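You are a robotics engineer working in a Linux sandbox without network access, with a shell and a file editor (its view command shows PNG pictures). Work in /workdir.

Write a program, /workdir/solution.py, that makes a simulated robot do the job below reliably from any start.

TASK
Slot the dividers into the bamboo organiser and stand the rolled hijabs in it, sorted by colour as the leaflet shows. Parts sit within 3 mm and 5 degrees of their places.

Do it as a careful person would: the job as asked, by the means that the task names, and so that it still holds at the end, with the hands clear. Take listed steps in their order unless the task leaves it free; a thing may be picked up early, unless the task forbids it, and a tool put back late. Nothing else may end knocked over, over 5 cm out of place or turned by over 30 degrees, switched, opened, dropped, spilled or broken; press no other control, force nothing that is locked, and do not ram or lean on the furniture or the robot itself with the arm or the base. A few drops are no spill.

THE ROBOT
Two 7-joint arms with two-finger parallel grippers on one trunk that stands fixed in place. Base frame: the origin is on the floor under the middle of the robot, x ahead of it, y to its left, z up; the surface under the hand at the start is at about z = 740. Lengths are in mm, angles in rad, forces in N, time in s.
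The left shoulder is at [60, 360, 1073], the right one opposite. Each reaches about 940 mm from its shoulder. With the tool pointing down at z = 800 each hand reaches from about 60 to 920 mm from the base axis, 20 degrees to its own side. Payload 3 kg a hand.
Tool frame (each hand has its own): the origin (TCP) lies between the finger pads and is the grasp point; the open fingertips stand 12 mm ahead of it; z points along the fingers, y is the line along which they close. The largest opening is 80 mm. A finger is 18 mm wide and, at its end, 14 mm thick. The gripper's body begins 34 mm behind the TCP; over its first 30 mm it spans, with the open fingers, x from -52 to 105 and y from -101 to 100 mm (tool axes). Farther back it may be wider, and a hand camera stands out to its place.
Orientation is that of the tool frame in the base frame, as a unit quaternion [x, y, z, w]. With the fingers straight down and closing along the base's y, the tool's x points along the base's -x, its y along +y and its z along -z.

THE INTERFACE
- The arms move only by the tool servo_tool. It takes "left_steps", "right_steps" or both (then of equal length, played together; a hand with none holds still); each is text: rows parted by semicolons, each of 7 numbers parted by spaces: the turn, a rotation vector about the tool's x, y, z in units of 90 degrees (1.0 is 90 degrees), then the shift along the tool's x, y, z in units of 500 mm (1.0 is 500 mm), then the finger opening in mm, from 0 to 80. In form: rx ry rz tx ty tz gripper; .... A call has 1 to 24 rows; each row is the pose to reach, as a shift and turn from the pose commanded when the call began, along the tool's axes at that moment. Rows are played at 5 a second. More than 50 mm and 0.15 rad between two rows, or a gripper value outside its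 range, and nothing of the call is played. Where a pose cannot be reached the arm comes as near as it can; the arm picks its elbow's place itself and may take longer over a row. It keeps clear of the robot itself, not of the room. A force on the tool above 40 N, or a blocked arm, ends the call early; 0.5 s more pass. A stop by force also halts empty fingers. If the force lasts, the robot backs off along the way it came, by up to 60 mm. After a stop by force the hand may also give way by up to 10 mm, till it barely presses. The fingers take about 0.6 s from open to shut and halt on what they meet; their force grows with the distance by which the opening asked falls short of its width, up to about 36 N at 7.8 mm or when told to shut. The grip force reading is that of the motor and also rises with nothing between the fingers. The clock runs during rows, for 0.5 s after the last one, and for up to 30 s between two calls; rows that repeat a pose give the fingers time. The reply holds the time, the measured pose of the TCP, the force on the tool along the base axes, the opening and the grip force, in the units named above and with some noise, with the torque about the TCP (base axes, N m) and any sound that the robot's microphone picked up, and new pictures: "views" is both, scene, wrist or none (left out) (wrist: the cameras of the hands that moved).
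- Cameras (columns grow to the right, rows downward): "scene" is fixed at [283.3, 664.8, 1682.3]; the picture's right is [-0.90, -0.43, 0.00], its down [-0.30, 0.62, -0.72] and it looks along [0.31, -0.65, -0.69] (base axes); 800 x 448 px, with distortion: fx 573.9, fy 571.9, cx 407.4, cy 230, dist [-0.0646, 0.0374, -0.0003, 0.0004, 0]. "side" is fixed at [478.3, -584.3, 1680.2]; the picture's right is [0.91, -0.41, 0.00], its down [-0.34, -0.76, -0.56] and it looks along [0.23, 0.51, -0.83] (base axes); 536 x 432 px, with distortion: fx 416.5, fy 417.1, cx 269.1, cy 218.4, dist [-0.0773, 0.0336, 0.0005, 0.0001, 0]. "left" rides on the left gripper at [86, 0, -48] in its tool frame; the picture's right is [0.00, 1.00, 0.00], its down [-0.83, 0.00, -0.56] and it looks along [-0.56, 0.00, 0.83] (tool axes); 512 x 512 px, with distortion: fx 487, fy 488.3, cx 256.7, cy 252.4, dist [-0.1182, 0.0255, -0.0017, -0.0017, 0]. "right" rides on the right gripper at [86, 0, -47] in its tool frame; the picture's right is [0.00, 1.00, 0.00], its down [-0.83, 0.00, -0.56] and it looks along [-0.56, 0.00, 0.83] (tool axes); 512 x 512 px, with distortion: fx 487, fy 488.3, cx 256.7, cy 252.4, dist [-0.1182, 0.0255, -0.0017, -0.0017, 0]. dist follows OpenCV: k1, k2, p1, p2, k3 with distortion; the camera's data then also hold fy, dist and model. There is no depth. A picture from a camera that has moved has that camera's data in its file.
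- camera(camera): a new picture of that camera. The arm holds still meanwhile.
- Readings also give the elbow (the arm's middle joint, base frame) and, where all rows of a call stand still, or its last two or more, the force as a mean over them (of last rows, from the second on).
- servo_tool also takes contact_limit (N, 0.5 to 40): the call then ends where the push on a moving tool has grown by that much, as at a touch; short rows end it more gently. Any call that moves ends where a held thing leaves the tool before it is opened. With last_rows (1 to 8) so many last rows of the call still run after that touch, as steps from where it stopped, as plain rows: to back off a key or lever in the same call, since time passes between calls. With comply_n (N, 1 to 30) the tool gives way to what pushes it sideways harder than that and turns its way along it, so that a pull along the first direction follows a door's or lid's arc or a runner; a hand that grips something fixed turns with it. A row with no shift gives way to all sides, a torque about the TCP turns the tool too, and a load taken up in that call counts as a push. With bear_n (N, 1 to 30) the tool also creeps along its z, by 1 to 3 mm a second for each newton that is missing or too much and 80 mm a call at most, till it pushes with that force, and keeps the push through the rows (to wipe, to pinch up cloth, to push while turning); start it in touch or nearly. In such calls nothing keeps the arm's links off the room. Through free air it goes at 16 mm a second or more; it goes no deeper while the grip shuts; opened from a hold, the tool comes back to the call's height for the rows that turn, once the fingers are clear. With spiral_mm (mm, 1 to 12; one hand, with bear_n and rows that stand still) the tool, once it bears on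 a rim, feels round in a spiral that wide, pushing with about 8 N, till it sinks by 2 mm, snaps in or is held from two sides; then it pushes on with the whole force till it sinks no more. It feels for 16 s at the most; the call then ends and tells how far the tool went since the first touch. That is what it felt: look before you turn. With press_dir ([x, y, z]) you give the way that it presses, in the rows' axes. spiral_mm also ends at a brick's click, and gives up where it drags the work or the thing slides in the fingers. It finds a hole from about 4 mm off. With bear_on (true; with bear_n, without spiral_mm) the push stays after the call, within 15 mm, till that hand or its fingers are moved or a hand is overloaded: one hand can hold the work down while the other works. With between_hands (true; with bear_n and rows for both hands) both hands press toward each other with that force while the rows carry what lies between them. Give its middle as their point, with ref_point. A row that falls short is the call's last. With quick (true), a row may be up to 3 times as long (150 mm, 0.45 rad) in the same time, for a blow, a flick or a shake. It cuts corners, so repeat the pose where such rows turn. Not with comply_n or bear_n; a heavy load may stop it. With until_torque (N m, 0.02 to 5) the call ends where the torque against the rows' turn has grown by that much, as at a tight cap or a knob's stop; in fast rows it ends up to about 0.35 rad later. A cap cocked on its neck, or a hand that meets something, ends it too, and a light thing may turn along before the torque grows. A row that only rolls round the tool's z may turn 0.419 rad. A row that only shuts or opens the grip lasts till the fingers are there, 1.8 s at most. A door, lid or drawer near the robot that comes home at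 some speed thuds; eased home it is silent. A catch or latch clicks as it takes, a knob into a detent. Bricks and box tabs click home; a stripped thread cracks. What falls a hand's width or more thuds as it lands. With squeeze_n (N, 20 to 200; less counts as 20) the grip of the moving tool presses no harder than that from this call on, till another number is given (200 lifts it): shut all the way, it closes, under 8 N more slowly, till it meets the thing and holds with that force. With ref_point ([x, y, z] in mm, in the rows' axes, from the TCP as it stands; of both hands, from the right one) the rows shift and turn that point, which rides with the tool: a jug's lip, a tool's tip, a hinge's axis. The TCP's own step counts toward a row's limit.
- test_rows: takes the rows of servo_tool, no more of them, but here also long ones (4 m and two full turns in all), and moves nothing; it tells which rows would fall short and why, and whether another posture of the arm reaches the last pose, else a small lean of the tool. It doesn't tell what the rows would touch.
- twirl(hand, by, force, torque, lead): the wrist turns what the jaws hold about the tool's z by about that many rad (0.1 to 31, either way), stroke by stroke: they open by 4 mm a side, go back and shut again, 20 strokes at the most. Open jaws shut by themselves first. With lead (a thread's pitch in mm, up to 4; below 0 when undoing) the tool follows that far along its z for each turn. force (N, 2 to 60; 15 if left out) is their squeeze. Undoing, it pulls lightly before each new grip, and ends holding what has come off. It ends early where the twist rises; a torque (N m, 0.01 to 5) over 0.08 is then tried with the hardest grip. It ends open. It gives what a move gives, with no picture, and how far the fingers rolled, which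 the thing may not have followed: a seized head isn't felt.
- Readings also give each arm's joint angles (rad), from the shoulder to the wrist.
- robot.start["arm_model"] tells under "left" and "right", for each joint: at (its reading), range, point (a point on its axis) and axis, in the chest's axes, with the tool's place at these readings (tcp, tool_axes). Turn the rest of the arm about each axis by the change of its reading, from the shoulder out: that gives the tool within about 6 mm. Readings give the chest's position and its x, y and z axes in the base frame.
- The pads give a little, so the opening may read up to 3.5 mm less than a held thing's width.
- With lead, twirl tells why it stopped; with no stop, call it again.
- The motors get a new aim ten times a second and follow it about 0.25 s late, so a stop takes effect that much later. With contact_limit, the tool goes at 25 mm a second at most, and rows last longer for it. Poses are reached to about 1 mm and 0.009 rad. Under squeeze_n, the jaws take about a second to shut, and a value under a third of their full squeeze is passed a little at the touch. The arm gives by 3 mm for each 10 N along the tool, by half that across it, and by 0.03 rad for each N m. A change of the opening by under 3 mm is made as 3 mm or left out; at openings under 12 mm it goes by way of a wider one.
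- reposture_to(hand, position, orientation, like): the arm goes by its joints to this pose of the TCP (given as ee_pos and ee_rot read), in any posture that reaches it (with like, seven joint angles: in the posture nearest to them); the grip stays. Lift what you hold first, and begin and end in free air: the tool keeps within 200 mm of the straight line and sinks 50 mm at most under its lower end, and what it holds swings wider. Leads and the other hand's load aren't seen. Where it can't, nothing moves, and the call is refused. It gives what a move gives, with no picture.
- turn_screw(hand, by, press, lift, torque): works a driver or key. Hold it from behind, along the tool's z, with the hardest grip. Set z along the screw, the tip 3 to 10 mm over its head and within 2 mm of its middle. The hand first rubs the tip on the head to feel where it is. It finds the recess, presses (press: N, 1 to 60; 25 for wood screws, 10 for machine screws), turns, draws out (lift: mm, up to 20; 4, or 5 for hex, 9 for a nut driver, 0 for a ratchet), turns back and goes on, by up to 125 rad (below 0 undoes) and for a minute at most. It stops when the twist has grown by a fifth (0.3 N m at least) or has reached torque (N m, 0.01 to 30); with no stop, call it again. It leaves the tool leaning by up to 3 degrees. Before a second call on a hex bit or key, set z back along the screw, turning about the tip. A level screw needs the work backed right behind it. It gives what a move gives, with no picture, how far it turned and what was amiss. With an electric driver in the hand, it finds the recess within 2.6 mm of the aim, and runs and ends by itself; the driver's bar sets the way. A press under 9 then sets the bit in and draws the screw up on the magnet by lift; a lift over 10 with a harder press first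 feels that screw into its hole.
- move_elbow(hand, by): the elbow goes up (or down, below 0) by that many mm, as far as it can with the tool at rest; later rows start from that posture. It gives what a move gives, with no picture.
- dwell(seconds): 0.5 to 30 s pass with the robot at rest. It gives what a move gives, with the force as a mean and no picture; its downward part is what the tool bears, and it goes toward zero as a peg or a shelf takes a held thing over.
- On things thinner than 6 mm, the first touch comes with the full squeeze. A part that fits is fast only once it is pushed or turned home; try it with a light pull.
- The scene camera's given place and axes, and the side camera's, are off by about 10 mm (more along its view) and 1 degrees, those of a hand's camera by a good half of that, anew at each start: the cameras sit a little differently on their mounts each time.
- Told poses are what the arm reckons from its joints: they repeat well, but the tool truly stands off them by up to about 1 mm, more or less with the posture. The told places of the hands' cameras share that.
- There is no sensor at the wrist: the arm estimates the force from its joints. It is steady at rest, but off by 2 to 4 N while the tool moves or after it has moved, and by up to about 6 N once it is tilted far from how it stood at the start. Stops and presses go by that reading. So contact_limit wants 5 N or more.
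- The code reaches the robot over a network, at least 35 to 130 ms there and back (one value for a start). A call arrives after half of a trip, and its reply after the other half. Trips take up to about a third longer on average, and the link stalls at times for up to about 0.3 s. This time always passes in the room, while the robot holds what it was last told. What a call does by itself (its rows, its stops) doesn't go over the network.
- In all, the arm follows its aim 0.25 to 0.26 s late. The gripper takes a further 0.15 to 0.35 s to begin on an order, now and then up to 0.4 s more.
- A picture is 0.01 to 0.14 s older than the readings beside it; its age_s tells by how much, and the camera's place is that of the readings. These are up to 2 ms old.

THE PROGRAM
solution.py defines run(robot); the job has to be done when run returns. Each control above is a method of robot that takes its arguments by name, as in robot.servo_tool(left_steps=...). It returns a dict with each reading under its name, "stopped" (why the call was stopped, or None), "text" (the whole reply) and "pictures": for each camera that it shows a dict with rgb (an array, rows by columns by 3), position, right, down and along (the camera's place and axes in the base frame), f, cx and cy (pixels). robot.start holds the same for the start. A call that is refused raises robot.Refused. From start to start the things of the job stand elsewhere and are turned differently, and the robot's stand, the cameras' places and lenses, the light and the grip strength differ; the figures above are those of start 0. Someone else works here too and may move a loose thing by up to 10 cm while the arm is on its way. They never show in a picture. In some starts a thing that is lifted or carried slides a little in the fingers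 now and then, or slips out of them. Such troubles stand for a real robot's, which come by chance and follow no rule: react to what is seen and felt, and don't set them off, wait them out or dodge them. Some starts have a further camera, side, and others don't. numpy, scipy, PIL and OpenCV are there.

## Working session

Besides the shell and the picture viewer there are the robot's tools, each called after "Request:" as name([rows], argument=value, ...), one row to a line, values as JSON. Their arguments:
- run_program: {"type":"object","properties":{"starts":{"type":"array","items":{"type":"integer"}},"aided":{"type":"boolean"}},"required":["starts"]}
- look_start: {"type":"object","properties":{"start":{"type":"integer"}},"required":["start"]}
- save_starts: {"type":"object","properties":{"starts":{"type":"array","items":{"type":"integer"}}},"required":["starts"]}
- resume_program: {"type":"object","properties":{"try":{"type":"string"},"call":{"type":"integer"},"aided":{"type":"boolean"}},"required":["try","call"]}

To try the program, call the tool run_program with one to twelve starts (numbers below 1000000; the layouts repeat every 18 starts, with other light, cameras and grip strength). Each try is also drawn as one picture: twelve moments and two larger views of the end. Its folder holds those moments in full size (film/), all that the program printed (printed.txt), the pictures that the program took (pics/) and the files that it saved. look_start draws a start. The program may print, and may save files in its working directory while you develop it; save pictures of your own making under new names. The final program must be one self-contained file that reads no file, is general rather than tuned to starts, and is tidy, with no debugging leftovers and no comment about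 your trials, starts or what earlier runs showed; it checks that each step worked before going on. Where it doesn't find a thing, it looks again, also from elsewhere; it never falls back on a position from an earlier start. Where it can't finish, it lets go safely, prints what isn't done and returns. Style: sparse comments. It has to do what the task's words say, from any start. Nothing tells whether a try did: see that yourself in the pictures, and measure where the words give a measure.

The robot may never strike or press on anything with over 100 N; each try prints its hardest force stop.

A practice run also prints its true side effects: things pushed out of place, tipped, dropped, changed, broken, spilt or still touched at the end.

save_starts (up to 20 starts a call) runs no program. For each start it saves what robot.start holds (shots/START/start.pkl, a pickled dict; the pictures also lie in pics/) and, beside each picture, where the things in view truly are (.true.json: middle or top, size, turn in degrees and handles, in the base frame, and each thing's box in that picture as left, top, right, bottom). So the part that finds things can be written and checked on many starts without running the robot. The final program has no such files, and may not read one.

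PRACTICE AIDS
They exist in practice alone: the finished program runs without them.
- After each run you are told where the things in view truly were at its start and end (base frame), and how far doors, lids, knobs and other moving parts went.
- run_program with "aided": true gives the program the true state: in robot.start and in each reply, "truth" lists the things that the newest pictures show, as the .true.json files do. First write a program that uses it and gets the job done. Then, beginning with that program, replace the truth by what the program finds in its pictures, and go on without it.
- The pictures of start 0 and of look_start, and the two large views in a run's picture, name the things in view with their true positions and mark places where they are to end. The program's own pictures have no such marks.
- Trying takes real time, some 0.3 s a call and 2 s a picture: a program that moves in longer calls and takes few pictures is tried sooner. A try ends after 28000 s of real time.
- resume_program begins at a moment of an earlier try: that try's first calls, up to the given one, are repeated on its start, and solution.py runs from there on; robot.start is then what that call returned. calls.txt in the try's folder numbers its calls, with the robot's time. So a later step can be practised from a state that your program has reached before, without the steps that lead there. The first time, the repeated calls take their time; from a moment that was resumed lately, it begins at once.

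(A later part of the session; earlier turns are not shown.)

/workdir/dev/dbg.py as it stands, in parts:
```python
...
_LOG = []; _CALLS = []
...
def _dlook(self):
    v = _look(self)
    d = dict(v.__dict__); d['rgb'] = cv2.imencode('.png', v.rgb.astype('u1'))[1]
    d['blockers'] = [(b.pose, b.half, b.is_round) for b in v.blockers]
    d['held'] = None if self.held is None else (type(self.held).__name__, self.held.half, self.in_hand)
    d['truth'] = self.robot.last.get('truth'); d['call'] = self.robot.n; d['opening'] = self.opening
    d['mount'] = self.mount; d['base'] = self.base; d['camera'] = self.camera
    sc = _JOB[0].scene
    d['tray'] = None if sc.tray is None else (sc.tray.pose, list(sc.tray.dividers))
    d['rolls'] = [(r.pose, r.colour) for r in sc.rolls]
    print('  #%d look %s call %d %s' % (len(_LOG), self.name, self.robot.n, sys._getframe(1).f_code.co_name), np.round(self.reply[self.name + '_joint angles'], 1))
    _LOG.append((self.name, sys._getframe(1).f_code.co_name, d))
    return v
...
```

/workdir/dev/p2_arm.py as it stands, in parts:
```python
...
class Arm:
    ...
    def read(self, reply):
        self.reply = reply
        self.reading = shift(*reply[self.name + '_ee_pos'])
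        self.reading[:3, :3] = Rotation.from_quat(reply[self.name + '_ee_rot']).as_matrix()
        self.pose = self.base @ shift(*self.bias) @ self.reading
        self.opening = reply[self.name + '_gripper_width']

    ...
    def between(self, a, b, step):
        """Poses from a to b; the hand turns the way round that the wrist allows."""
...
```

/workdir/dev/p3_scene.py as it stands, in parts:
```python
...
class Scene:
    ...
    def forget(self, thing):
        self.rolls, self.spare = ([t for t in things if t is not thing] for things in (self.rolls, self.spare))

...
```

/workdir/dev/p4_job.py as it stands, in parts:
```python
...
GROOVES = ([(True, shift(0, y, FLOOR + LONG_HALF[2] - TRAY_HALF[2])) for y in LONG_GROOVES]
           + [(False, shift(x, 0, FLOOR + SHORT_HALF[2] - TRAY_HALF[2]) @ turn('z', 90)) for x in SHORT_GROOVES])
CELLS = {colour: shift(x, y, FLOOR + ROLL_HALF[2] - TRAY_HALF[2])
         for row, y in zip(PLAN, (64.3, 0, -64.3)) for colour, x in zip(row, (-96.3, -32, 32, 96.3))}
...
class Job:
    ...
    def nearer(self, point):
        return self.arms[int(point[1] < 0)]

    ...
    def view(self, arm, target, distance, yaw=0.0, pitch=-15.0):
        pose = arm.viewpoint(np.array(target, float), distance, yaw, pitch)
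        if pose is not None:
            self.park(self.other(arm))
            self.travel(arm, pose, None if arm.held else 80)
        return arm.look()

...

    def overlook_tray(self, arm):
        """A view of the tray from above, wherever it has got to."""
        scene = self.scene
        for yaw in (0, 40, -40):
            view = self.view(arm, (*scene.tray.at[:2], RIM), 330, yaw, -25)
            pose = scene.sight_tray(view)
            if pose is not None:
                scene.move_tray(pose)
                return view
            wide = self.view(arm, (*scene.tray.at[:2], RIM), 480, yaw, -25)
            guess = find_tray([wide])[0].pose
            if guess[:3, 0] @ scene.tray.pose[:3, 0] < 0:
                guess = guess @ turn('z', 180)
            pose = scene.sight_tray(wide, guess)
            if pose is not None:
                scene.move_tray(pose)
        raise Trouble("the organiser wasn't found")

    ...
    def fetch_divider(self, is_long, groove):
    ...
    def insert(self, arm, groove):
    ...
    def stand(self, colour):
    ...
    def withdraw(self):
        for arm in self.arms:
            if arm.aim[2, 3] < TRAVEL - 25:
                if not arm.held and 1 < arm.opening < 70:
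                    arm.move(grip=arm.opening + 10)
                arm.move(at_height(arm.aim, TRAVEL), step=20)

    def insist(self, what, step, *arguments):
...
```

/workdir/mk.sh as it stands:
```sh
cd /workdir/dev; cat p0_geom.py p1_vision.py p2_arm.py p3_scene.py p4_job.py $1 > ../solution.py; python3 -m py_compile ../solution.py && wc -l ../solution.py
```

View /workdir/pics/a.png

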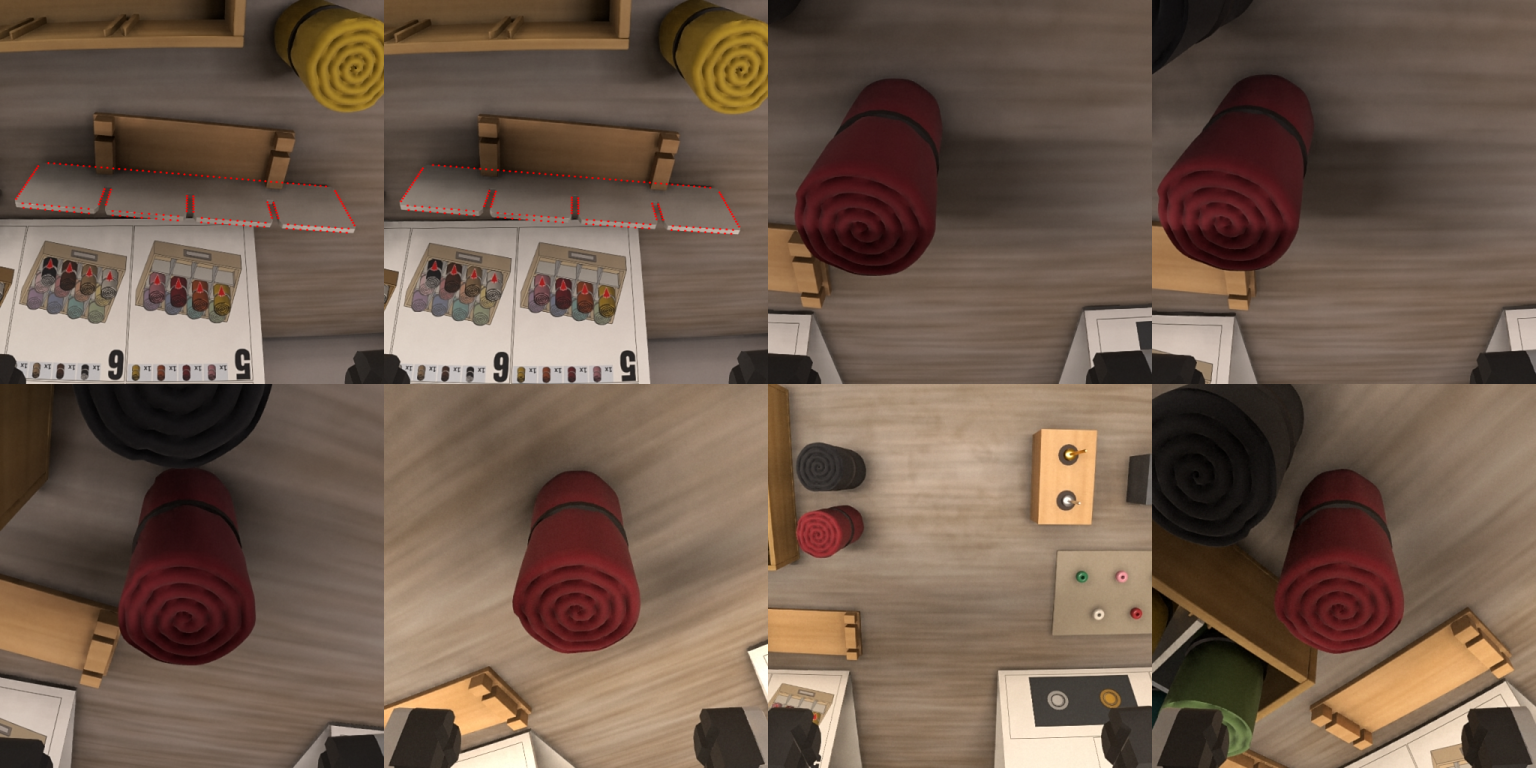

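```bash
cd /workdir/dev; python3 - <<'E'
s=open('p4_job.py').read()
s=s.replace("""    def overlook_tray(""","""    def look_round(self, at):
        \"\"\"Views of one place from several sides, by one arm.\"\"\"
        arm = self.nearer(at)
        return [self.view(arm, at, 380, arm.side * yaw, pitch)
                for yaw, pitch in ((60, 0), (0, -28), (-15, 5), (-85, 0), (-150, -5))]

    def overlook_tray(""")
open('p4_job.py','w').write(s)
E
cat > drop.py <<'E'

# forced drops for practice: _DROPS = {number of the carry: share of the way}
_DROPS = {}; _CARRY = [0]; _RNG = []
_take0, _move1 = Arm.take, Arm.move
def _dtake(self, thing):
    _take0(self, thing); _CARRY[0] += 1; self._drop = _DROPS.pop(_CARRY[0], None)
def _fmove(self, *stops, **k):
    if self.held and getattr(self, '_drop', None) is not None and len(stops) >= 2:
        poses = [self.aim]
        for stop in stops: poses += self.between(poses[-1], stop, 45)
        n = int(np.clip(round(self._drop * (len(poses) - 1)), 0, len(poses) - 1)); self._drop = None
        print('   FORCED DROP', type(self.held).__name__, n, len(poses) - 1, poses[n][:3, 3])
        held, self.held = self.held, None
        if n > 1: _move1(self, *poses[1:n], step=60)
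        _move1(self, *poses[max(n, 1) if n else 0:n + 2], grip=70, step=60)
        self.held = held
        return _move1(self, grip=0)
    return _move1(self, *stops, **k)
Arm.take, Arm.move = _dtake, _fmove
E
cat > exR.py <<'E'
def _do(self):
    rng = np.random.default_rng(int(abs(self.arms[0].pose[0, 3]) * 10))
    self.insist('survey', self.survey)
    for n in range(5): self.insist('slot', self.slot, n)
    for k, colour in enumerate(CELLS):
        if k in (0, 1, 3, 4):
            try: self.insist('stand', self.stand, colour)
            except Trouble: pass
            continue
        for attempt in range(3):
            try:
                _DROPS[_CARRY[0] + 1] = rng.uniform(0.45, 1)
                self.stand(colour)
            except Dropped as d:
                at = d.thing.at.copy(); self.scene.forget(d.thing); self.withdraw()
                vs = self.look_round(np.r_[at[:2], 790])
                _LOG[-1][2]['dropped'] = (colour, d.thing.shades, at)
                break
            except Trouble: self.withdraw()
Job.do = _do
E
cat > exD.py <<'E'
def _do(self):
    rng = np.random.default_rng(int(abs(self.arms[0].pose[0, 3]) * 10))
    self.insist('survey', self.survey)
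    placed = rng.integers(0, 3)
    for n in range(placed): self.insist('slot', self.slot, n)
    for n in [0, 2, 1, 3, 4]:
        if n < placed: continue
        for attempt in range(2):
            try:
                _DROPS[_CARRY[0] + 1] = rng.choice([0, 0.1, rng.uniform(0.1, 1), rng.uniform(0.1, 1)])
                self.insert(self.fetch_divider(*GROOVES[n]), GROOVES[n][1])
            except Dropped as d:
                at = d.thing.at.copy(); self.scene.forget(d.thing); self.withdraw()
                vs = self.look_round(np.r_[at[:2], 775])
                _LOG[-1][2]['dropped'] = (d.thing.is_long, [(s.pose, s.is_long) for s in self.scene.spare], at)
                break
            except Trouble: self.withdraw()
Job.do = _do
E
python3 - <<'E'
s=open('dbg.py').read()
s=s.replace("    d['rolls'] = ","    d['leaflet'] = sc.leaflet and sc.leaflet.pose\n    d['rolls'] = ")
open('dbg.py','w').write(s)
E
cd ..; sh mk.sh "dbg.py drop.py exR.py"
```

```text
1462 ../solution.py
```

Request:
run_program(starts=[3,8,11], aided=true)

```text
start 3: the program ran to its end; ended at 736 s after 439 calls; force stops 0; side effects: none; picture: runs/017_start3/film.png
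truly, at the start (base frame, mm): bamboo organiser middle [632.0, 27.0, 772.0], turned -87.0 degrees; long divider middle [822.0, 209.0, 775.0], turned -88.0 degrees; long divider middle [857.0, 210.0, 775.0], turned -88.0 degrees; short divider middle [792.0, -110.0, 775.0], turned -90.0 degrees; short divider middle [827.0, -110.0, 775.0], turned -90.0 degrees; short divider middle [862.0, -110.0, 775.0], turned -90.0 degrees; rolled hijab middle [596.0, -154.0, 786.0], turned 0.0 degrees; rolled hijab middle [455.0, 148.0, 786.0], turned 15.0 degrees; rolled hijab middle [602.0, -274.0, 786.0], turned -117.0 degrees; rolled hijab middle [677.0, 312.0, 786.0], turned 171.0 degrees; rolled hijab middle [743.0, 218.0, 786.0], turned 54.0 degrees; rolled hijab middle [383.0, -266.0, 786.0], turned 154.0 degrees; rolled hijab middle [760.0, 347.0, 786.0], turned 48.0 degrees; rolled hijab middle [815.0, -277.0, 786.0], turned -159.0 degrees; rolled hijab middle [431.0, -152.0, 786.0], turned -41.0 degrees; rolled hijab middle [522.0, 325.0, 786.0], turned 130.0 degrees
truly, at the end (base frame, mm): bamboo organiser middle [627.0, -81.0, 772.0], turned -99.0 degrees; long divider middle [659.0, -86.0, 774.0], turned -99.0 degrees; long divider middle [597.0, -76.0, 774.0], turned -99.0 degrees; short divider middle [639.0, -18.0, 774.0], turned 171.0 degrees; short divider middle [628.0, -81.0, 774.0], turned 171.0 degrees; short divider middle [618.0, -145.0, 774.0], turned -9.0 degrees; rolled hijab middle [707.0, 5.0, 791.0], turned 22.0 degrees; rolled hijab middle [697.0, -54.0, 793.0], turned 4.0 degrees; rolled hijab middle [686.0, -109.0, 828.0], turned -111.0 degrees; rolled hijab middle [453.0, -13.0, 787.0], turned 147.0 degrees; rolled hijab middle [644.0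, 14.0, 791.0], turned 51.0 degrees; rolled hijab middle [565.0, -110.0, 791.0], turned 135.0 degrees; rolled hijab middle [676.0, 82.0, 786.0], turned 25.0 degrees; rolled hijab middle [692.0, -176.0, 820.0], turned -148.0 degrees; rolled hijab middle [499.0, -9.0, 836.0], turned -59.0 degrees; rolled hijab middle [554.0, 91.0, 786.0], turned 114.0 degrees
  NOTE stand the left hand was held up
  NOTE stand the left hand was held up
  NOTE stand it didn't go into its cell
  NOTE stand it has been moved
END 722.5 736.1

start 8: the program ran to its end; ended at 681 s after 442 calls; force stops 0; side effects: roll pink was dropped, not set down; roll red was dropped, not set down; roll blue was dropped, not set down; roll beige was dropped, not set down; picture: runs/017_start8/film.png
truly, at the start (base frame, mm): bamboo organiser middle [555.0, 27.0, 772.0], turned 179.0 degrees; long divider middle [819.0, 157.0, 775.0], turned -97.0 degrees; long divider middle [854.0, 153.0, 775.0], turned -97.0 degrees; short divider middle [792.0, -110.0, 775.0], turned -90.0 degrees; short divider middle [827.0, -110.0, 775.0], turned -90.0 degrees; short divider middle [862.0, -110.0, 775.0], turned -90.0 degrees; rolled hijab middle [661.0, -161.0, 786.0], turned 8.0 degrees; rolled hijab middle [585.0, 203.0, 786.0], turned -89.0 degrees; rolled hijab middle [611.0, -261.0, 786.0], turned -127.0 degrees; rolled hijab middle [570.0, 329.0, 786.0], turned -6.0 degrees; rolled hijab middle [745.0, 190.0, 786.0], turned 50.0 degrees; rolled hijab middle [478.0, -261.0, 786.0], turned -58.0 degrees; rolled hijab middle [748.0, 355.0, 786.0], turned 76.0 degrees; rolled hijab middle [816.0, -273.0, 786.0], turned -48.0 degrees; rolled hijab middle [585.0, -166.0, 786.0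], turned -83.0 degrees; rolled hijab middle [471.0, 215.0, 786.0], turned -172.0 degrees
truly, at the end (base frame, mm): bamboo organiser middle [555.0, 27.0, 772.0], turned 179.0 degrees; long divider middle [554.0, -7.0, 774.0], turned -1.0 degrees; long divider middle [555.0, 58.0, 774.0], turned -1.0 degrees; short divider middle [618.0, 25.0, 774.0], turned -91.0 degrees; short divider middle [555.0, 25.0, 774.0], turned -91.0 degrees; short divider middle [490.0, 26.0, 774.0], turned 89.0 degrees; rolled hijab middle [650.0, -40.0, 791.0], turned 23.0 degrees; rolled hijab middle [586.0, -41.0, 791.0], turned -89.0 degrees; rolled hijab middle [547.0, -101.0, 786.0], turned -139.0 degrees; rolled hijab middle [458.0, -38.0, 791.0], turned -52.0 degrees; rolled hijab middle [650.0, 24.0, 791.0], turned 49.0 degrees; rolled hijab middle [591.0, 27.0, 791.0], turned -57.0 degrees; rolled hijab middle [636.0, 242.0, 786.0], turned 72.0 degrees; rolled hijab middle [683.0, -130.0, 786.0], turned -38.0 degrees; rolled hijab middle [646.0, 96.0, 791.0], turned -18.0 degrees; rolled hijab middle [526.0, 156.0, 786.0], turned -172.0 degrees
  NOTE slot it didn't go into its grooves
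  NOTE slot a roll stood in the way
  NOTE stand it has been moved
END 681.3 634.7

start 11: the program ran to its end; ended at 634 s after 395 calls; force stops 0; side effects: roll red was dropped, not set down; roll black was dropped, not set down; roll blue was dropped, not set down; roll orange was dropped, not set down; picture: runs/017_start11/film.png
truly, at the start (base frame, mm): bamboo organiser middle [586.0, -70.0, 772.0], turned -90.0 degrees; long divider middle [779.0, 47.0, 775.0], turned -92.0 degrees; long divider middle [814.0, 46.0, 775.0], turned -92.0 degrees; short divider middle [742.0, -210.0, 775.0], turned -90.0 degrees; short divider middle [777.0, -210.0, 775.0], turned -90.0 degrees; short divider middle [812.0, -210.0, 775.0], turned -90.0 degrees; rolled hijab middle [602.0, -283.0, 786.0], turned 175.0 degrees; rolled hijab middle [432.0, 3.0, 786.0], turned -124.0 degrees; rolled hijab middle [640.0, -402.0, 786.0], turned 177.0 degrees; rolled hijab middle [549.0, 237.0, 786.0], turned 62.0 degrees; rolled hijab middle [711.0, 132.0, 786.0], turned 23.0 degrees; rolled hijab middle [453.0, -360.0, 786.0], turned -127.0 degrees; rolled hijab middle [708.0, 240.0, 786.0], turned -100.0 degrees; rolled hijab middle [775.0, -349.0, 786.0], turned -1.0 degrees; rolled hijab middle [417.0, -186.0, 786.0], turned -32.0 degrees; rolled hijab middle [414.0, 113.0, 786.0], turned -86.0 degrees
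truly, at the end (base frame, mm): bamboo organiser middle [586.0, -70.0, 772.0], turned -90.0 degrees; long divider middle [619.0, -70.0, 774.0], turned -90.0 degrees; long divider middle [555.0, -70.0, 774.0], turned -90.0 degrees; short divider middle [587.0, -6.0, 774.0], turned 180.0 degrees; short divider middle [587.0, -70.0, 774.0], turned -180.0 degrees; short divider middle [587.0, -134.0, 774.0], turned 180.0 degrees; rolled hijab middle [652.0, 26.0, 791.0], turned 175.0 degrees; rolled hijab middle [651.0, -39.0, 791.0], turned -138.0 degrees; rolled hijab middle [622.0, -260.0, 764.0], turned 159.0 degrees; rolled hijab middle [650.0, -166.0, 791.0], turned 47.0 degrees; rolled hijab middle [586.0, 26.0, 791.0], turned 99.0 degrees; rolled hijab middle [475.0, -252.0, 786.0], turned -94.0 degrees; rolled hijab middle [656.0, 100.0, 786.0], turned -85.0 degrees; rolled hijab middle [523.0, -162.0, 827.0], turned -154.0 degrees; rolled hijab middle [520.0, -52.0, 820.0], turned -9.0 degrees; rolled hijab middle [352.0, 20.0, 764.0], turned -2.0 degrees
END 619.5 633.4
```

```bash
cd /workdir && cat mk.sh && wc -l dev/p*.py && cat dev/p0_geom.py dev/p1_vision.py
```

```text
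cd /workdir/dev; cat p0_geom.py p1_vision.py p2_arm.py p3_scene.py p4_job.py $1 > ../solution.py; python3 -m py_compile ../solution.py && wc -l ../solution.py
  228 dev/p0_geom.py
  361 dev/p1_vision.py
  211 dev/p2_arm.py
   99 dev/p3_scene.py
  451 dev/p4_job.py
 1350 total
"""Slots the dividers into the bamboo organiser and stands the rolled hijabs in it by colour."""
import itertools

import cv2
import numpy as np
from scipy import ndimage
from scipy.optimize import least_squares, linear_sum_assignment
from scipy.spatial.transform import Rotation

TABLE = 740.0
TRAY_HALF = np.array([134.0, 102.0, 32.0])
WALL, FLOOR = 6.0, 5.0
RIM = TABLE + 2 * TRAY_HALF[2]
LONG_HALF = np.array([127.0, 2.0, 29.0])
SHORT_HALF = np.array([95.0, 2.0, 29.0])
ROLL_HALF = np.array([24.0, 24.0, 46.0])
LONG_GROOVES = (32.0, -32.0)
SHORT_GROOVES = (-64.0, 0.0, 64.0)
SPIRAL_PITCH = 5.8
TRAVEL = 950.0

# The leaflet's plan, from the back row to the row by the label, each from left to right.
PLAN = (('green', 'teal', 'blue', 'purple'),
        ('yellow', 'orange', 'red', 'pink'),
        ('white', 'tan', 'brown', 'black'))
COLOURS = {'green': (88, 110, 66), 'teal': (49, 99, 97), 'blue': (46, 59, 92), 'purple': (98, 67, 105),
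           'yellow': (184, 149, 52), 'orange': (135, 70, 38), 'red': (122, 44, 48), 'pink': (155, 106, 112),
           'white': (182, 179, 172), 'tan': (167, 141, 107), 'brown': (85, 59, 44), 'black': (48, 47, 47)}


# ---------------------------------------------------------------- geometry

def shift(x=0.0, y=0.0, z=0.0):
    T = np.eye(4)
    T[:3, 3] = x, y, z
    return T


def turn(axis, degrees):
    i, j = {'x': (1, 2), 'y': (2, 0), 'z': (0, 1)}[axis]
    c, s = np.cos(np.radians(degrees)), np.sin(np.radians(degrees))
    T = np.eye(4)
    T[i, i], T[i, j], T[j, i], T[j, j] = c, -s, s, c
    return T


def twist(v):
    T = shift(*v[:3])
    T[:3, :3] = cv2.Rodrigues(np.array(v[3:], float))[0]
    return T


def untwist(T):
    return np.r_[T[:3, 3], Rotation.from_matrix(T[:3, :3]).as_rotvec()]


def inv(T):
    return np.linalg.inv(T)


def carry(T, points):
    return np.asarray(points, float) @ T[:3, :3].T + T[:3, 3]


def unit(v):
    return v / np.maximum(np.linalg.norm(v, axis=-1, keepdims=True), 1e-9)


def heading(T):
    return np.degrees(np.arctan2(T[1, 0], T[0, 0]))


def wrap(degrees, period=360.0):
    return (degrees + period / 2) % period - period / 2


def raised(pose, by):
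    return shift(z=by) @ pose


def at_height(pose, z):
    return raised(pose, z - pose[2, 3])


def apart(A, B):
    """Distance in mm and angle in degrees between two poses."""
    v = untwist(inv(A) @ B)
    return np.linalg.norm(v[:3]), np.degrees(np.linalg.norm(v[3:]))


class Solid:
    """A box, or a cylinder about its z, with its origin in the middle."""

    def __init__(self, pose, half, is_round=False):
        self.pose, self.half, self.is_round = pose, np.array(half, float), is_round

    @property
    def at(self):
        return self.pose[:3, 3]

    def distance(self, points):
        p = np.abs(carry(inv(self.pose), points))
        if self.is_round:
            p = np.stack([np.hypot(p[..., 0], p[..., 1]), p[..., 2]], -1)
        d = p - self.half[-p.shape[-1]:]
        return np.linalg.norm(np.maximum(d, 0), axis=-1) + np.minimum(d.max(-1), 0)

    def hides(self, eye, points, grow=0.0):
        back = inv(self.pose)
        start = carry(back, eye)
        ray = carry(back, points) - start + 1e-9
        half = self.half + grow
        a, b = (-half - start) / ray, (half - start) / ray
        enter, leave = np.minimum(a, b), np.maximum(a, b)
        if self.is_round:
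            square = (ray[:, :2] ** 2).sum(1)
            middle = -(ray[:, :2] @ start[:2]) / square
            gap = middle ** 2 - (start[:2] @ start[:2] - half[0] ** 2) / square
            root = np.where(gap > 0, np.sqrt(np.abs(gap)), -1.0)
            enter[:, 0], leave[:, 0] = middle - root, middle + root
        return np.maximum(enter.max(1), 0) < np.minimum(leave.min(1), 1)


def along_lines(lines, spacing):
    """Points and tangents spread over line segments."""
    points, tangents = [], []
    for a, b in np.asarray(lines, float):
        n = max(2, int(np.linalg.norm(b - a) / spacing))
        points.append(a + (b - a) * ((np.arange(n) + 0.5) / n)[:, None])
        tangents.append(np.tile(unit(b - a), (n, 1)))
    return np.vstack(points), np.vstack(tangents)


# ---------------------------------------------------------------- pictures

class View:
    """A picture with its camera's place, as told and as corrected."""

    def __init__(self, picture):
        self.rgb = np.asarray(picture['rgb'], np.float32)
        self.focal = np.array([picture['f'], picture.get('fy', picture['f'])])
        self.centre = np.array([picture['cx'], picture['cy']])
        self.dist = np.array(picture.get('dist', np.zeros(5)), float)
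        self.told = shift(*picture['position'])
        axes = np.array([picture['right'], picture['down'], picture['along']]).T
        self.told[:3, :3] = Rotation.from_matrix(axes).as_matrix()
        self.pose = self.told
        self.blockers = []

    @property
    def eye(self):
        return self.pose[:3, 3]

    def project(self, points, pose=None):
        pose = self.pose if pose is None else pose
        q = (np.asarray(points, float) - pose[:3, 3]) @ pose[:3, :3]
        depth = np.maximum(q[..., 2], 1e-3)
        x, y = np.clip(q[..., 0] / depth, -1.2, 1.2), np.clip(q[..., 1] / depth, -1.2, 1.2)
        k1, k2, p1, p2, k3 = self.dist
        r = x * x + y * y
        bent = [x * k + 2 * p1 * x * y + p2 * (r + 2 * x * x),
                y * k + 2 * p2 * x * y + p1 * (r + 2 * y * y)]
        return np.stack(bent, -1) * self.focal + self.centre

    def rays(self, pixels):
        K = np.array([[self.focal[0], 0, self.centre[0]], [0, self.focal[1], self.centre[1]], [0, 0, 1]])
        flat = cv2.undistortPoints(np.array(pixels, float).reshape(-1, 1, 2), K, self.dist).reshape(-1, 2)
        return unit(np.c_[flat, np.ones(len(flat))] @ self.pose[:3, :3].T)

    def on_level(self, pixels, z):
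        rays = self.rays(pixels)
        return self.eye + rays * (z - self.eye[2]) / np.minimum(rays[:, 2:], -0.2)

    def inside(self, pixels, border=3):
        size = np.array(self.rgb.shape[1::-1])
        return ((pixels >= border) & (pixels <= size - 1 - border)).all(-1)

    def sees(self, points, others=(), border=6):
        points = np.atleast_2d(points)
        seen = self.inside(self.project(points), border)
        for solid in [*self.blockers, *others]:
            seen &= ~solid.hides(self.eye, points, 1.5)
        return seen

    def sample(self, pixels, image=None):
        image = self.rgb if image is None else image
        flat = np.asarray(pixels, np.float32).reshape(len(pixels), -1, 2)
        values = cv2.remap(image, flat[..., 0], flat[..., 1], cv2.INTER_LINEAR, borderMode=cv2.BORDER_REPLICATE)
        return values.reshape(np.shape(pixels)[:-1] + image.shape[2:])

    def flatten(self, plane, xs, ys):
        """The picture redrawn on a plane's grid (rows follow ys), and where it has data."""
        x, y = np.meshgrid(xs, ys)
        points = carry(plane, np.stack([x, y, 0 * x], -1))
        pixels = self.project(points)
        valid = self.inside(pixels)
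        for solid in self.blockers:
            valid[valid] = ~solid.hides(self.eye, points[valid], 1.5)
        return self.sample(pixels), valid

    def normals(self, points, tangents):
        pixels = self.project(points)
        along = unit(self.project(points + 0.2 * tangents) - pixels)
        return pixels, np.stack([-along[:, 1], along[:, 0]], -1)

    def edge_profiles(self, pixels, normals, reach):
        """Edge strength at half-pixel steps across each of the given edge points."""
        steps = np.arange(-reach - 2.5, reach + 2.6, 0.5)
        sideways = np.stack([normals[:, 1], -normals[:, 0]], -1)
        grid = (pixels[:, None, None] + steps[:, None, None] * normals[:, None, None]
                + np.arange(-2, 3)[:, None] * sideways[:, None, None])
        colour = self.sample(grid).mean(2)
        slope = ndimage.gaussian_filter1d(colour, 1.3, axis=1, order=1)
        level = ndimage.gaussian_filter1d(colour.mean(2), 4, axis=1)
        return steps[5:-5], (np.linalg.norm(slope, axis=2) * 100 / (level + 40))[:, 5:-5]

    def find_edges(self, points, tangents, reach):
        """For each model point: the edge's pixel, its normal, and whether one was found."""
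        pixels, normals = self.normals(points, tangents)
        steps, strength = self.edge_profiles(pixels, normals, reach)
        inner = strength[:, 1:-1]
        peaks = (inner >= strength[:, :-2]) & (inner > strength[:, 2:]) & (inner > 1.2)
        merit = np.where(peaks, np.sqrt(inner) * np.exp(-(steps[1:-1] / reach) ** 2), 0)
        rows, best = np.arange(len(points)), merit.argmax(1) + 1
        a, b, c = (strength[rows, best + k] for k in (-1, 0, 1))
        offset = steps[best] + 0.25 * np.clip((a - c) / np.minimum(a - 2 * b + c, -1e-6), -1, 1)
        return pixels + offset[:, None] * normals, normals, merit.max(1) > 0


# ---------------------------------------------------------------- the things

class Tray(Solid):
    """x runs along the rows and the label is on the -y wall."""

    def __init__(self, pose, dividers=()):
        super().__init__(pose, TRAY_HALF)
        self.dividers = list(dividers)

    def edges(self, eye):
        hx, hy, hz = TRAY_HALF
        lines = []
        for s, inset in itertools.product((-1, 1), (0, WALL)):
            lines += [[(9 - hx, s * (hy - inset), hz), (hx - 9, s * (hy - inset), hz)],
                      [(s * (hx - inset), 9 - hy, hz), (s * (hx - inset), hy - 9, hz)]]
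        return along_lines(lines, 5)

    def parts(self):
        hx, hy, hz = TRAY_HALF
        boxes = [(shift(0, s * (hy - WALL / 2)), (hx, WALL / 2, hz)) for s in (-1, 1)]
        boxes += [(shift(s * (hx - WALL / 2)), (WALL / 2, hy, hz)) for s in (-1, 1)]
        boxes += [(shift(z=FLOOR / 2 - hz), (hx, hy, FLOOR / 2))]
        return [Solid(self.pose @ place, half) for place, half in boxes + self.dividers]

    def covers(self, point, margin=0.0):
        return bool((np.abs(carry(inv(self.pose), point)[:2]) < TRAY_HALF[:2] + margin).all())


class Divider(Solid):
    """x runs along it; a long one has its notches on top, a short one below."""

    def __init__(self, pose, is_long):
        super().__init__(pose, LONG_HALF if is_long else SHORT_HALF)
        self.is_long = is_long
        self.notches = sorted(SHORT_GROOVES if is_long else LONG_GROOVES)
        self.notched_edge = 1 if is_long else -1

    def edges(self, eye):
        hx, hy, hz = self.half
        eye = carry(inv(self.pose), eye)
        near = hy if eye[1] > 0 else -hy
        lines = []
        for edge, y in itertools.product((-1, 1), (-hy, hy)):
            cuts = [-hx - 2, *(self.notches if edge == self.notched_edge else ()), hx + 2]
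            if edge * eye[2] > hz or (y == near and abs(eye[1]) > 15):
                lines += [[(a + 6, y, edge * hz), (b - 6, y, edge * hz)] for a, b in zip(cuts, cuts[1:])]
        points, tangents = along_lines(lines or [[(-hx, near, 0), (hx, near, 0)]], 5)
        if abs(eye[1]) > 25:
            lines = [[(x, near, 5 - hz), (x, near, hz - 3)] for x in (-hx, hx)]
            lines += [[(n + x, near, self.notched_edge), (n + x, near, self.notched_edge * (hz - 5))]
                      for n in self.notches for x in (-2.5, 2.5)]
            more = along_lines(lines, 3)
        else:
            ends = [-hx, hx] + [n + x for n in self.notches for x in (-4.7, 4.7) if self.is_long]
            more = along_lines([[(x, -0.9, hz), (x, 0.9, hz)] for x in ends], 0.3)
        return np.vstack([points, more[0]]), np.vstack([tangents, more[1]])


class Roll(Solid):
    def __init__(self, pose):
        super().__init__(pose, ROLL_HALF, True)
        self.shades, self.colour, self.seen_in = [], None, 0

    @property
    def top(self):
        return carry(self.pose, (0, 0, ROLL_HALF[2]))

    @property
    def stands(self):
        return self.pose[2, 2] > 0.97

    def edges(self, eye):
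        """Its outline and the two edges of its band."""
        eye = carry(inv(self.pose), eye)
        facing = np.arctan2(eye[1], eye[0])
        half_seen = np.arccos(24 / max(np.hypot(*eye[:2]), 25))
        rims = [(23.3 * np.cos(a), 23.3 * np.sin(a)) for a in (facing - half_seen, facing + half_seen)]
        parts = [along_lines([[(*rim, 6 * s), (*rim, 42 * s)] for rim in rims for s in (-1, 1)], 3)]
        for radius, z in ((22.8, -45.5), (24.3, 0.0), (24.3, 4.8), (22.8, 45.5)):
            reach = np.pi if abs(z) > 40 and eye[2] / z > 1 else 0.85 * half_seen
            a = facing + span(reach, 0.13)
            parts.append((np.c_[radius * np.cos(a), radius * np.sin(a), z + 0 * a], np.c_[-np.sin(a), np.cos(a), 0 * a]))
        return tuple(np.vstack(part) for part in zip(*parts))


# ---------------------------------------------------------------- fitting edges

def visible_edges(view, thing, others):
    points, tangents = thing.edges(view.eye)
    seen = view.sees(carry(thing.pose, points), others)
    return points[seen], tangents[seen]


def search_edges(views, thing, ranges, others=()):
    """Moves the thing to the best of a grid of small offsets; ranges: {twist index: values}."""
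    offsets = np.array(list(itertools.product(*ranges.values())), np.float32)
    score = np.zeros(len(offsets))
    for view in views:
        points, tangents = visible_edges(view, thing, others)
        if len(points) < 5:
            continue
        pixels, normals = view.normals(carry(thing.pose, points), tangents @ thing.pose[:3, :3].T)
        slopes = [((view.project(carry(thing.pose @ twist(np.eye(6)[k] * 1e-3), points)) - pixels)
                   * normals).sum(1) * 1e3 for k in ranges]
        moved = offsets @ np.array(slopes, np.float32)
        reach = min(np.ceil(np.abs(moved).max()), 120)
        strength = np.sqrt(np.minimum(view.edge_profiles(pixels, normals, reach)[1], 6))
        index = np.clip(np.rint(2 * (moved + reach)), 0, strength.shape[1] - 1).astype(np.int32)
        score += strength[np.arange(len(points)), index].sum(1)
    score *= 1 - 0.015 * ((offsets / (np.abs(offsets).max(0) + 1e-9)) ** 2).sum(1)
    step = np.zeros(6)
    step[list(ranges)] = offsets[score.argmax()]
    thing.pose = thing.pose @ twist(step)


def match_edges(view, thing, others, reach):
    points, tangents = visible_edges(view, thing, others)
    if not len(points):
        return points, np.zeros((0, 2)), np.zeros((0, 2)), np.zeros(0, bool)
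    return (points, *view.find_edges(carry(thing.pose, points), tangents @ thing.pose[:3, :3].T, reach))


def edge_gaps(view, pose, match, camera=None):
    points, pixels, normals, found = match
    return ((view.project(carry(pose, points), camera) - pixels) * normals).sum(1)[found]


def fit_edges(views, thing, slack, others=(), reaches=(3.5, 2.5)):
    """Refines the thing's pose; slack is its leeway per twist index (0: fixed).

    Returns the share of its visible outline that the pictures bear out, and how much was visible."""
    slack = np.array(slack, float)
    first, x = thing.pose, np.zeros(6)
    for reach in reaches:
        matches = [match_edges(view, thing, others, reach) for view in views]

        def gaps(x):
            pose = first @ twist(x * slack)
            return np.concatenate([edge_gaps(v, pose, m) for v, m in zip(views, matches)] + [x * 0.5])

        x = least_squares(gaps, x, loss='cauchy', f_scale=0.6, diff_step=None, max_nfev=25).x
        thing.pose = first @ twist(x * slack)
    visible = sum(len(m[0]) for m in matches)
    return (np.abs(gaps(x)[:-6]) < 1.2).sum() / max(visible, 1), visible


def span(half, step):
    return np.arange(-round(half / step), round(half / step) + 1) * step


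FLAT = (5, 5, 0, 0, 0, 0.05)


def calibrate(whole, partial, tray):
    """Where a hand's camera truly sits, from views of the whole tray and of parts of it.

    Also gives the least share of the rim that agrees in a view of the whole."""
    views = whole + partial
    copies = [Tray(tray.pose) for _ in views]

    def poses(x):
        return tray.pose @ twist([x[0], x[1], 0, 0, 0, x[2] / 100]), twist(x[3:] * [5, 5, 7, 0.009, 0.009, 0.009])

    def gaps(x):
        pose, mount = poses(x)
        seen = np.concatenate([edge_gaps(v, pose, m, v.told @ mount) for v, m in zip(views, matches)])
        return np.r_[np.sign(seen) * np.sqrt(np.log1p(seen ** 2)), 1.5 * x[3:]]

    x = np.zeros(9)
    for wide, used in ((15, whole), (6, views), (3, views)):
        grid = span(wide, wide / 10)
        for view, copy in zip(used, copies):
            search_edges([view], copy, {0: grid, 1: grid, 2: grid[::2] * (view in whole),
                                        5: span(wide / 500, wide / 1500)})
            fit_edges([view], copy, (3, 3, 3, 0.004, 0.004, 0.02))
        matches = [match_edges(view, copy, (), 2.5) for view, copy in zip(used, copies)]
        x = least_squares(gaps, x).x
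        pose, mount = poses(x)
        for view, copy in zip(views, copies):
            view.pose, copy.pose = view.told @ mount, pose
    tray.pose = pose
    return mount, min((np.abs(edge_gaps(v, pose, m)) < 2).sum() / max(len(m[0]), 1) for v, m in zip(whole, matches))


# ---------------------------------------------------------------- finding things

def yellowness(rgb):
    return np.log((rgb[..., 0] + rgb[..., 1]) / 2 + 8) - np.log(rgb[..., 2] + 8)


def edge_field(views, xs, ys, blur, weight=None):
    """Edges at the rim's height, as doubled-angle vectors averaged over the views."""
    total, count = np.zeros((len(ys), len(xs), 2), np.float32), np.zeros((len(ys), len(xs)), np.float32)
    for view in views:
        flat, valid = view.flatten(shift(z=RIM), xs, ys)
        level = cv2.GaussianBlur(np.log(flat + 30), (0, 0), blur)
        gx, gy = cv2.Sobel(level, cv2.CV_32F, 1, 0), cv2.Sobel(level, cv2.CV_32F, 0, 1)
        field = np.dstack([(gx * gx - gy * gy).sum(2), (2 * gx * gy).sum(2)])
        size = np.linalg.norm(field, axis=2) + 1e-9
        gain = np.sqrt(size) / (np.sqrt(size) + 0.5) / size * valid
        total += field * (gain if weight is None else gain * weight(flat))[..., None]
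        count += valid
    return total / np.maximum(count, 1.5 if len(views) > 1 else 1)[..., None]


def scan_lines(field, xs, ys, yaws, lines):
    """Best score and heading at each grid point for a pattern of (axis, along, across, half length, weight)."""
    res = xs[1] - xs[0]
    h, w = field.shape[:2]
    size = int(np.hypot(h, w))
    best, best_yaw = np.full((h, w), -1, np.float32), np.zeros((h, w), np.float32)
    for yaw in yaws:
        M = cv2.getRotationMatrix2D((w / 2, h / 2), float(yaw), 1)
        M[:, 2] += (size - w) / 2, (size - h) / 2
        double = np.radians(2 * yaw)
        turned = cv2.warpAffine(field @ np.float32([-np.cos(double), -np.sin(double)]), M, (size, size))
        score, sums = np.zeros_like(turned), {}
        for axis, along, across, half, weight in lines:
            if (axis, half) not in sums:
                n = 2 * int(half / res) + 1
                sums[axis, half] = cv2.blur(turned, (1, n) if axis else (n, 1)) * (-1 if axis else 1)
            move = (along, across) if axis else (across, along)
            score += weight * np.roll(sums[axis, half], [-int(round(v / res)) for v in move], (0, 1))
        score = cv2.warpAffine(score, M, (w, h), flags=cv2.INTER_LINEAR | cv2.WARP_INVERSE_MAP)
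        best_yaw[score > best] = yaw
        best = np.maximum(best, score)
    return best, best_yaw


def find_tray(views):
    xs, ys = np.arange(200, 1000, 3.0), np.arange(-500, 500, 3.0)

    def wood(flat):
        return np.clip(3 * (cv2.dilate(yellowness(flat), np.ones((3, 3))) - 0.3), 0.1, 1)

    hx, hy = TRAY_HALF[:2] - WALL / 2
    lines = [(0, 0, s * hy, hx, 0.25) for s in (-1, 1)] + [(1, 0, s * hx, hy, 0.25) for s in (-1, 1)]
    field = cv2.GaussianBlur(edge_field(views, xs, ys, 0.5, wood), (0, 0), 1)
    score, yaw = scan_lines(field, xs, ys, np.arange(0, 180, 1.5), lines)
    i, j = np.unravel_index(score.argmax(), score.shape)
    return Tray(shift(xs[j], ys[i], TABLE + TRAY_HALF[2]) @ turn('z', yaw[i, j])), score[i, j]


def label_evidence(views, tray, others):
    """For the -y and the +y wall: how unlike bamboo the label's place is; None where unseen."""
    evidence = []
    for half_turn in (0, 180):
        wall = tray.pose @ turn('z', half_turn) @ shift(0, -TRAY_HALF[1] - 1, 3)
        patches = [carry(wall, [(x, 0, z) for x in xs for z in (-6, -3, 0, 3, 6)])
                   for xs in (range(-30, 31, 4), [*range(-90, -50, 4), *range(50, 90, 4)])]
        values = []
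        for view in views:
            facing = unit(view.eye - wall[:3, 3]) @ -wall[:3, 1]
            seen = [p[view.sees(p, others)] for p in patches]
            if facing > 0.15 and min(map(len, seen)) > 25:
                label, beside = (np.median(yellowness(view.sample(view.project(p)))) for p in seen)
                values.append(beside - label)
        evidence.append(np.median(values) if values else None)
    return evidence


def find_racked(views, is_long, taken, others):
    """Dividers of one kind that stand across the table, clear of the taken places."""
    xs, ys = np.arange(560, 1000, 1.0), np.arange(-480, 480, 1.0)
    half = (LONG_HALF if is_long else SHORT_HALF)[0]
    lines = [(0, 0, s * 2, half - 2, 0.5) for s in (-1, 1)] + [(0, 0, s * 6, half - 2, -0.15) for s in (-1, 1)]
    lines += [(0, e * (half + 8), s * 2, 6, -0.05) for s in (-1, 1) for e in (-1, 1)]
    field = edge_field(views, xs, ys, 0.6)
    grid = np.stack([*np.meshgrid(xs, ys), np.full(field.shape[:2], RIM - 5)], -1)
    for solid in taken:
        field[solid.distance(grid) < 12] = 0
    score, yaw = scan_lines(field, xs, ys, np.arange(55, 126, 1.0), lines)
    candidates, found = [], []
    for _ in range(8):
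        i, j = np.unravel_index(score.argmax(), score.shape)
        candidates.append(Divider(shift(xs[j], ys[i], RIM - LONG_HALF[2]) @ turn('z', yaw[i, j]), is_long))
        score[(np.abs(carry(inv(candidates[-1].pose), grid)[..., :2]) < (half, 14)).all(-1)] = -1
    for divider in sorted(candidates, key=lambda d: d.at[0]):
        search_edges(views, divider, {0: span(12, 0.5), 1: span(1.5, 0.5)}, others + found)
        share, visible = fit_edges(views, divider, FLAT, others + found)
        ends = carry(divider.pose, [(x, 0, LONG_HALF[2]) for x in (-half, half)])
        whole = np.any([view.inside(view.project(ends)) for view in views], 0).all()
        if share > 0.75 and visible > 80 and whole and all(d.distance(divider.at) > 20 for d in found):
            found.append(divider)
    return found


def spiral_match(flat, res):
    """How well each pixel of a flattened picture does as the middle of a roll's spiral."""
    grey = np.log(flat.max(2) + 6)
    ripple = cv2.GaussianBlur(grey, (0, 0), 0.5 / res) - cv2.GaussianBlur(grey, (0, 0), 2.0 / res)
    typical = np.sqrt(cv2.GaussianBlur(ripple ** 2, (0, 0), 3.0 / res))
    ripple /= typical + 0.004
    x, y = np.meshgrid(span(20, res), span(20, res))
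    radius = np.hypot(x, y)
    disc = (radius < 19.5) & (radius > 2)
    phase = 2 * np.pi * radius / SPIRAL_PITCH - np.arctan2(y, x)
    parts = [cv2.filter2D(ripple, -1, (disc * wave(phase) / disc.sum()).astype(np.float32))
             for wave in (np.cos, np.sin)]
    return np.hypot(*parts) * np.sqrt(2)


def shade(rgb):
    level = np.log(np.asarray(rgb, float) + 8)
    mean = level.mean(-1, keepdims=True)
    return np.concatenate([level - mean, mean / 4], -1)


def find_tops(view, z):
    """The spirals of standing rolls at about this height: (position, shade)."""
    corners = view.on_level([(0, 0), (511, 0), (0, 511), (511, 511)], z)[:, :2]
    low, high = np.clip([corners.min(0), corners.max(0)], view.eye[:2] - 450, view.eye[:2] + 450)
    res = 0.5 if view.eye[2] - z < 160 else 1.0
    xs, ys = (np.arange(a - 20, b + 20, res) for a, b in zip(low, high))
    flat, valid = view.flatten(shift(z=z), xs, ys)
    n = int(15 / res)
    whole = cv2.erode(valid.astype(np.uint8), np.ones((2 * n + 1, 2 * n + 1)), borderValue=0)
    match = spiral_match(flat, res)
    tops = []
    for i, j in np.argwhere((match == cv2.dilate(match, np.ones((3 * n, 3 * n)))) & (match * whole > 0.45)):
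        near = match[i - 1:i + 2, j - 1:j + 2]
        di, dj = (0.5 * (a - c) / min(a - 2 * b + c, -1e-6) for a, b, c in (near[:, 1], near[1]))
        patch = flat[i - n:i + n + 1, j - n:j + n + 1].reshape(-1, 3)
        tops.append((np.array([xs[j] + dj * res, ys[i] + di * res, z]), shade(patch.mean(0))))
    return tops


def find_leaflet(pairs):
    """The leaflet's leaning face as a slab, from its print seen in pairs of views."""
    sift, points = cv2.SIFT_create(1500), []
    for a, b in pairs:
        (keys_a, desc_a), (keys_b, desc_b) = (sift.detectAndCompute(v.rgb.mean(2).astype(np.uint8), None)
                                              for v in (a, b))
        if min(len(keys_a), len(keys_b)) < 2:
            continue
        for m, n in cv2.BFMatcher().knnMatch(desc_a, desc_b, 2):
            if m.distance < 0.75 * n.distance:
                rays = np.c_[a.rays(keys_a[m.queryIdx].pt)[0], -b.rays(keys_b[m.trainIdx].pt)[0]]
                depth = np.linalg.lstsq(rays, b.eye - a.eye, rcond=None)[0]
                if np.linalg.norm(rays @ depth - b.eye + a.eye) < 2 and -rays[:, 0] @ rays[:, 1] < 0.99:
                    points.append(a.eye + depth[0] * rays[:, 0])
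    points = np.array(points).reshape(-1, 3)
    points = points[(points[:, 2] > TABLE + 10) & (np.abs(points[:, 0] - 950) < 250)]
    if len(points) < 20:
        return None
    design = np.c_[np.ones(len(points)), points[:, 1], points[:, 2] - TABLE]
    best, random = np.zeros(len(points), bool), np.random.default_rng(0)
    for _ in range(400):
        three = random.choice(len(points), 3, replace=False)
        plane = np.linalg.lstsq(design[three], points[three, 0], rcond=None)[0]
        near = np.abs(design @ plane - points[:, 0]) < 2.5
        if abs(plane[1]) < 0.6 and 0.1 < plane[2] < 1.2 and near.sum() > best.sum():
            best = near
    if best.sum() < 20:
        return None
    foot, sideways, back = np.linalg.lstsq(design[best], points[best, 0], rcond=None)[0]
    pose = (shift(foot, 0, TABLE) @ turn('z', -np.degrees(np.arctan(sideways)))
            @ turn('y', np.degrees(np.arctan(back / np.hypot(1, sideways)))) @ shift(50))
    return Solid(pose, (50, 1000, 400))
```

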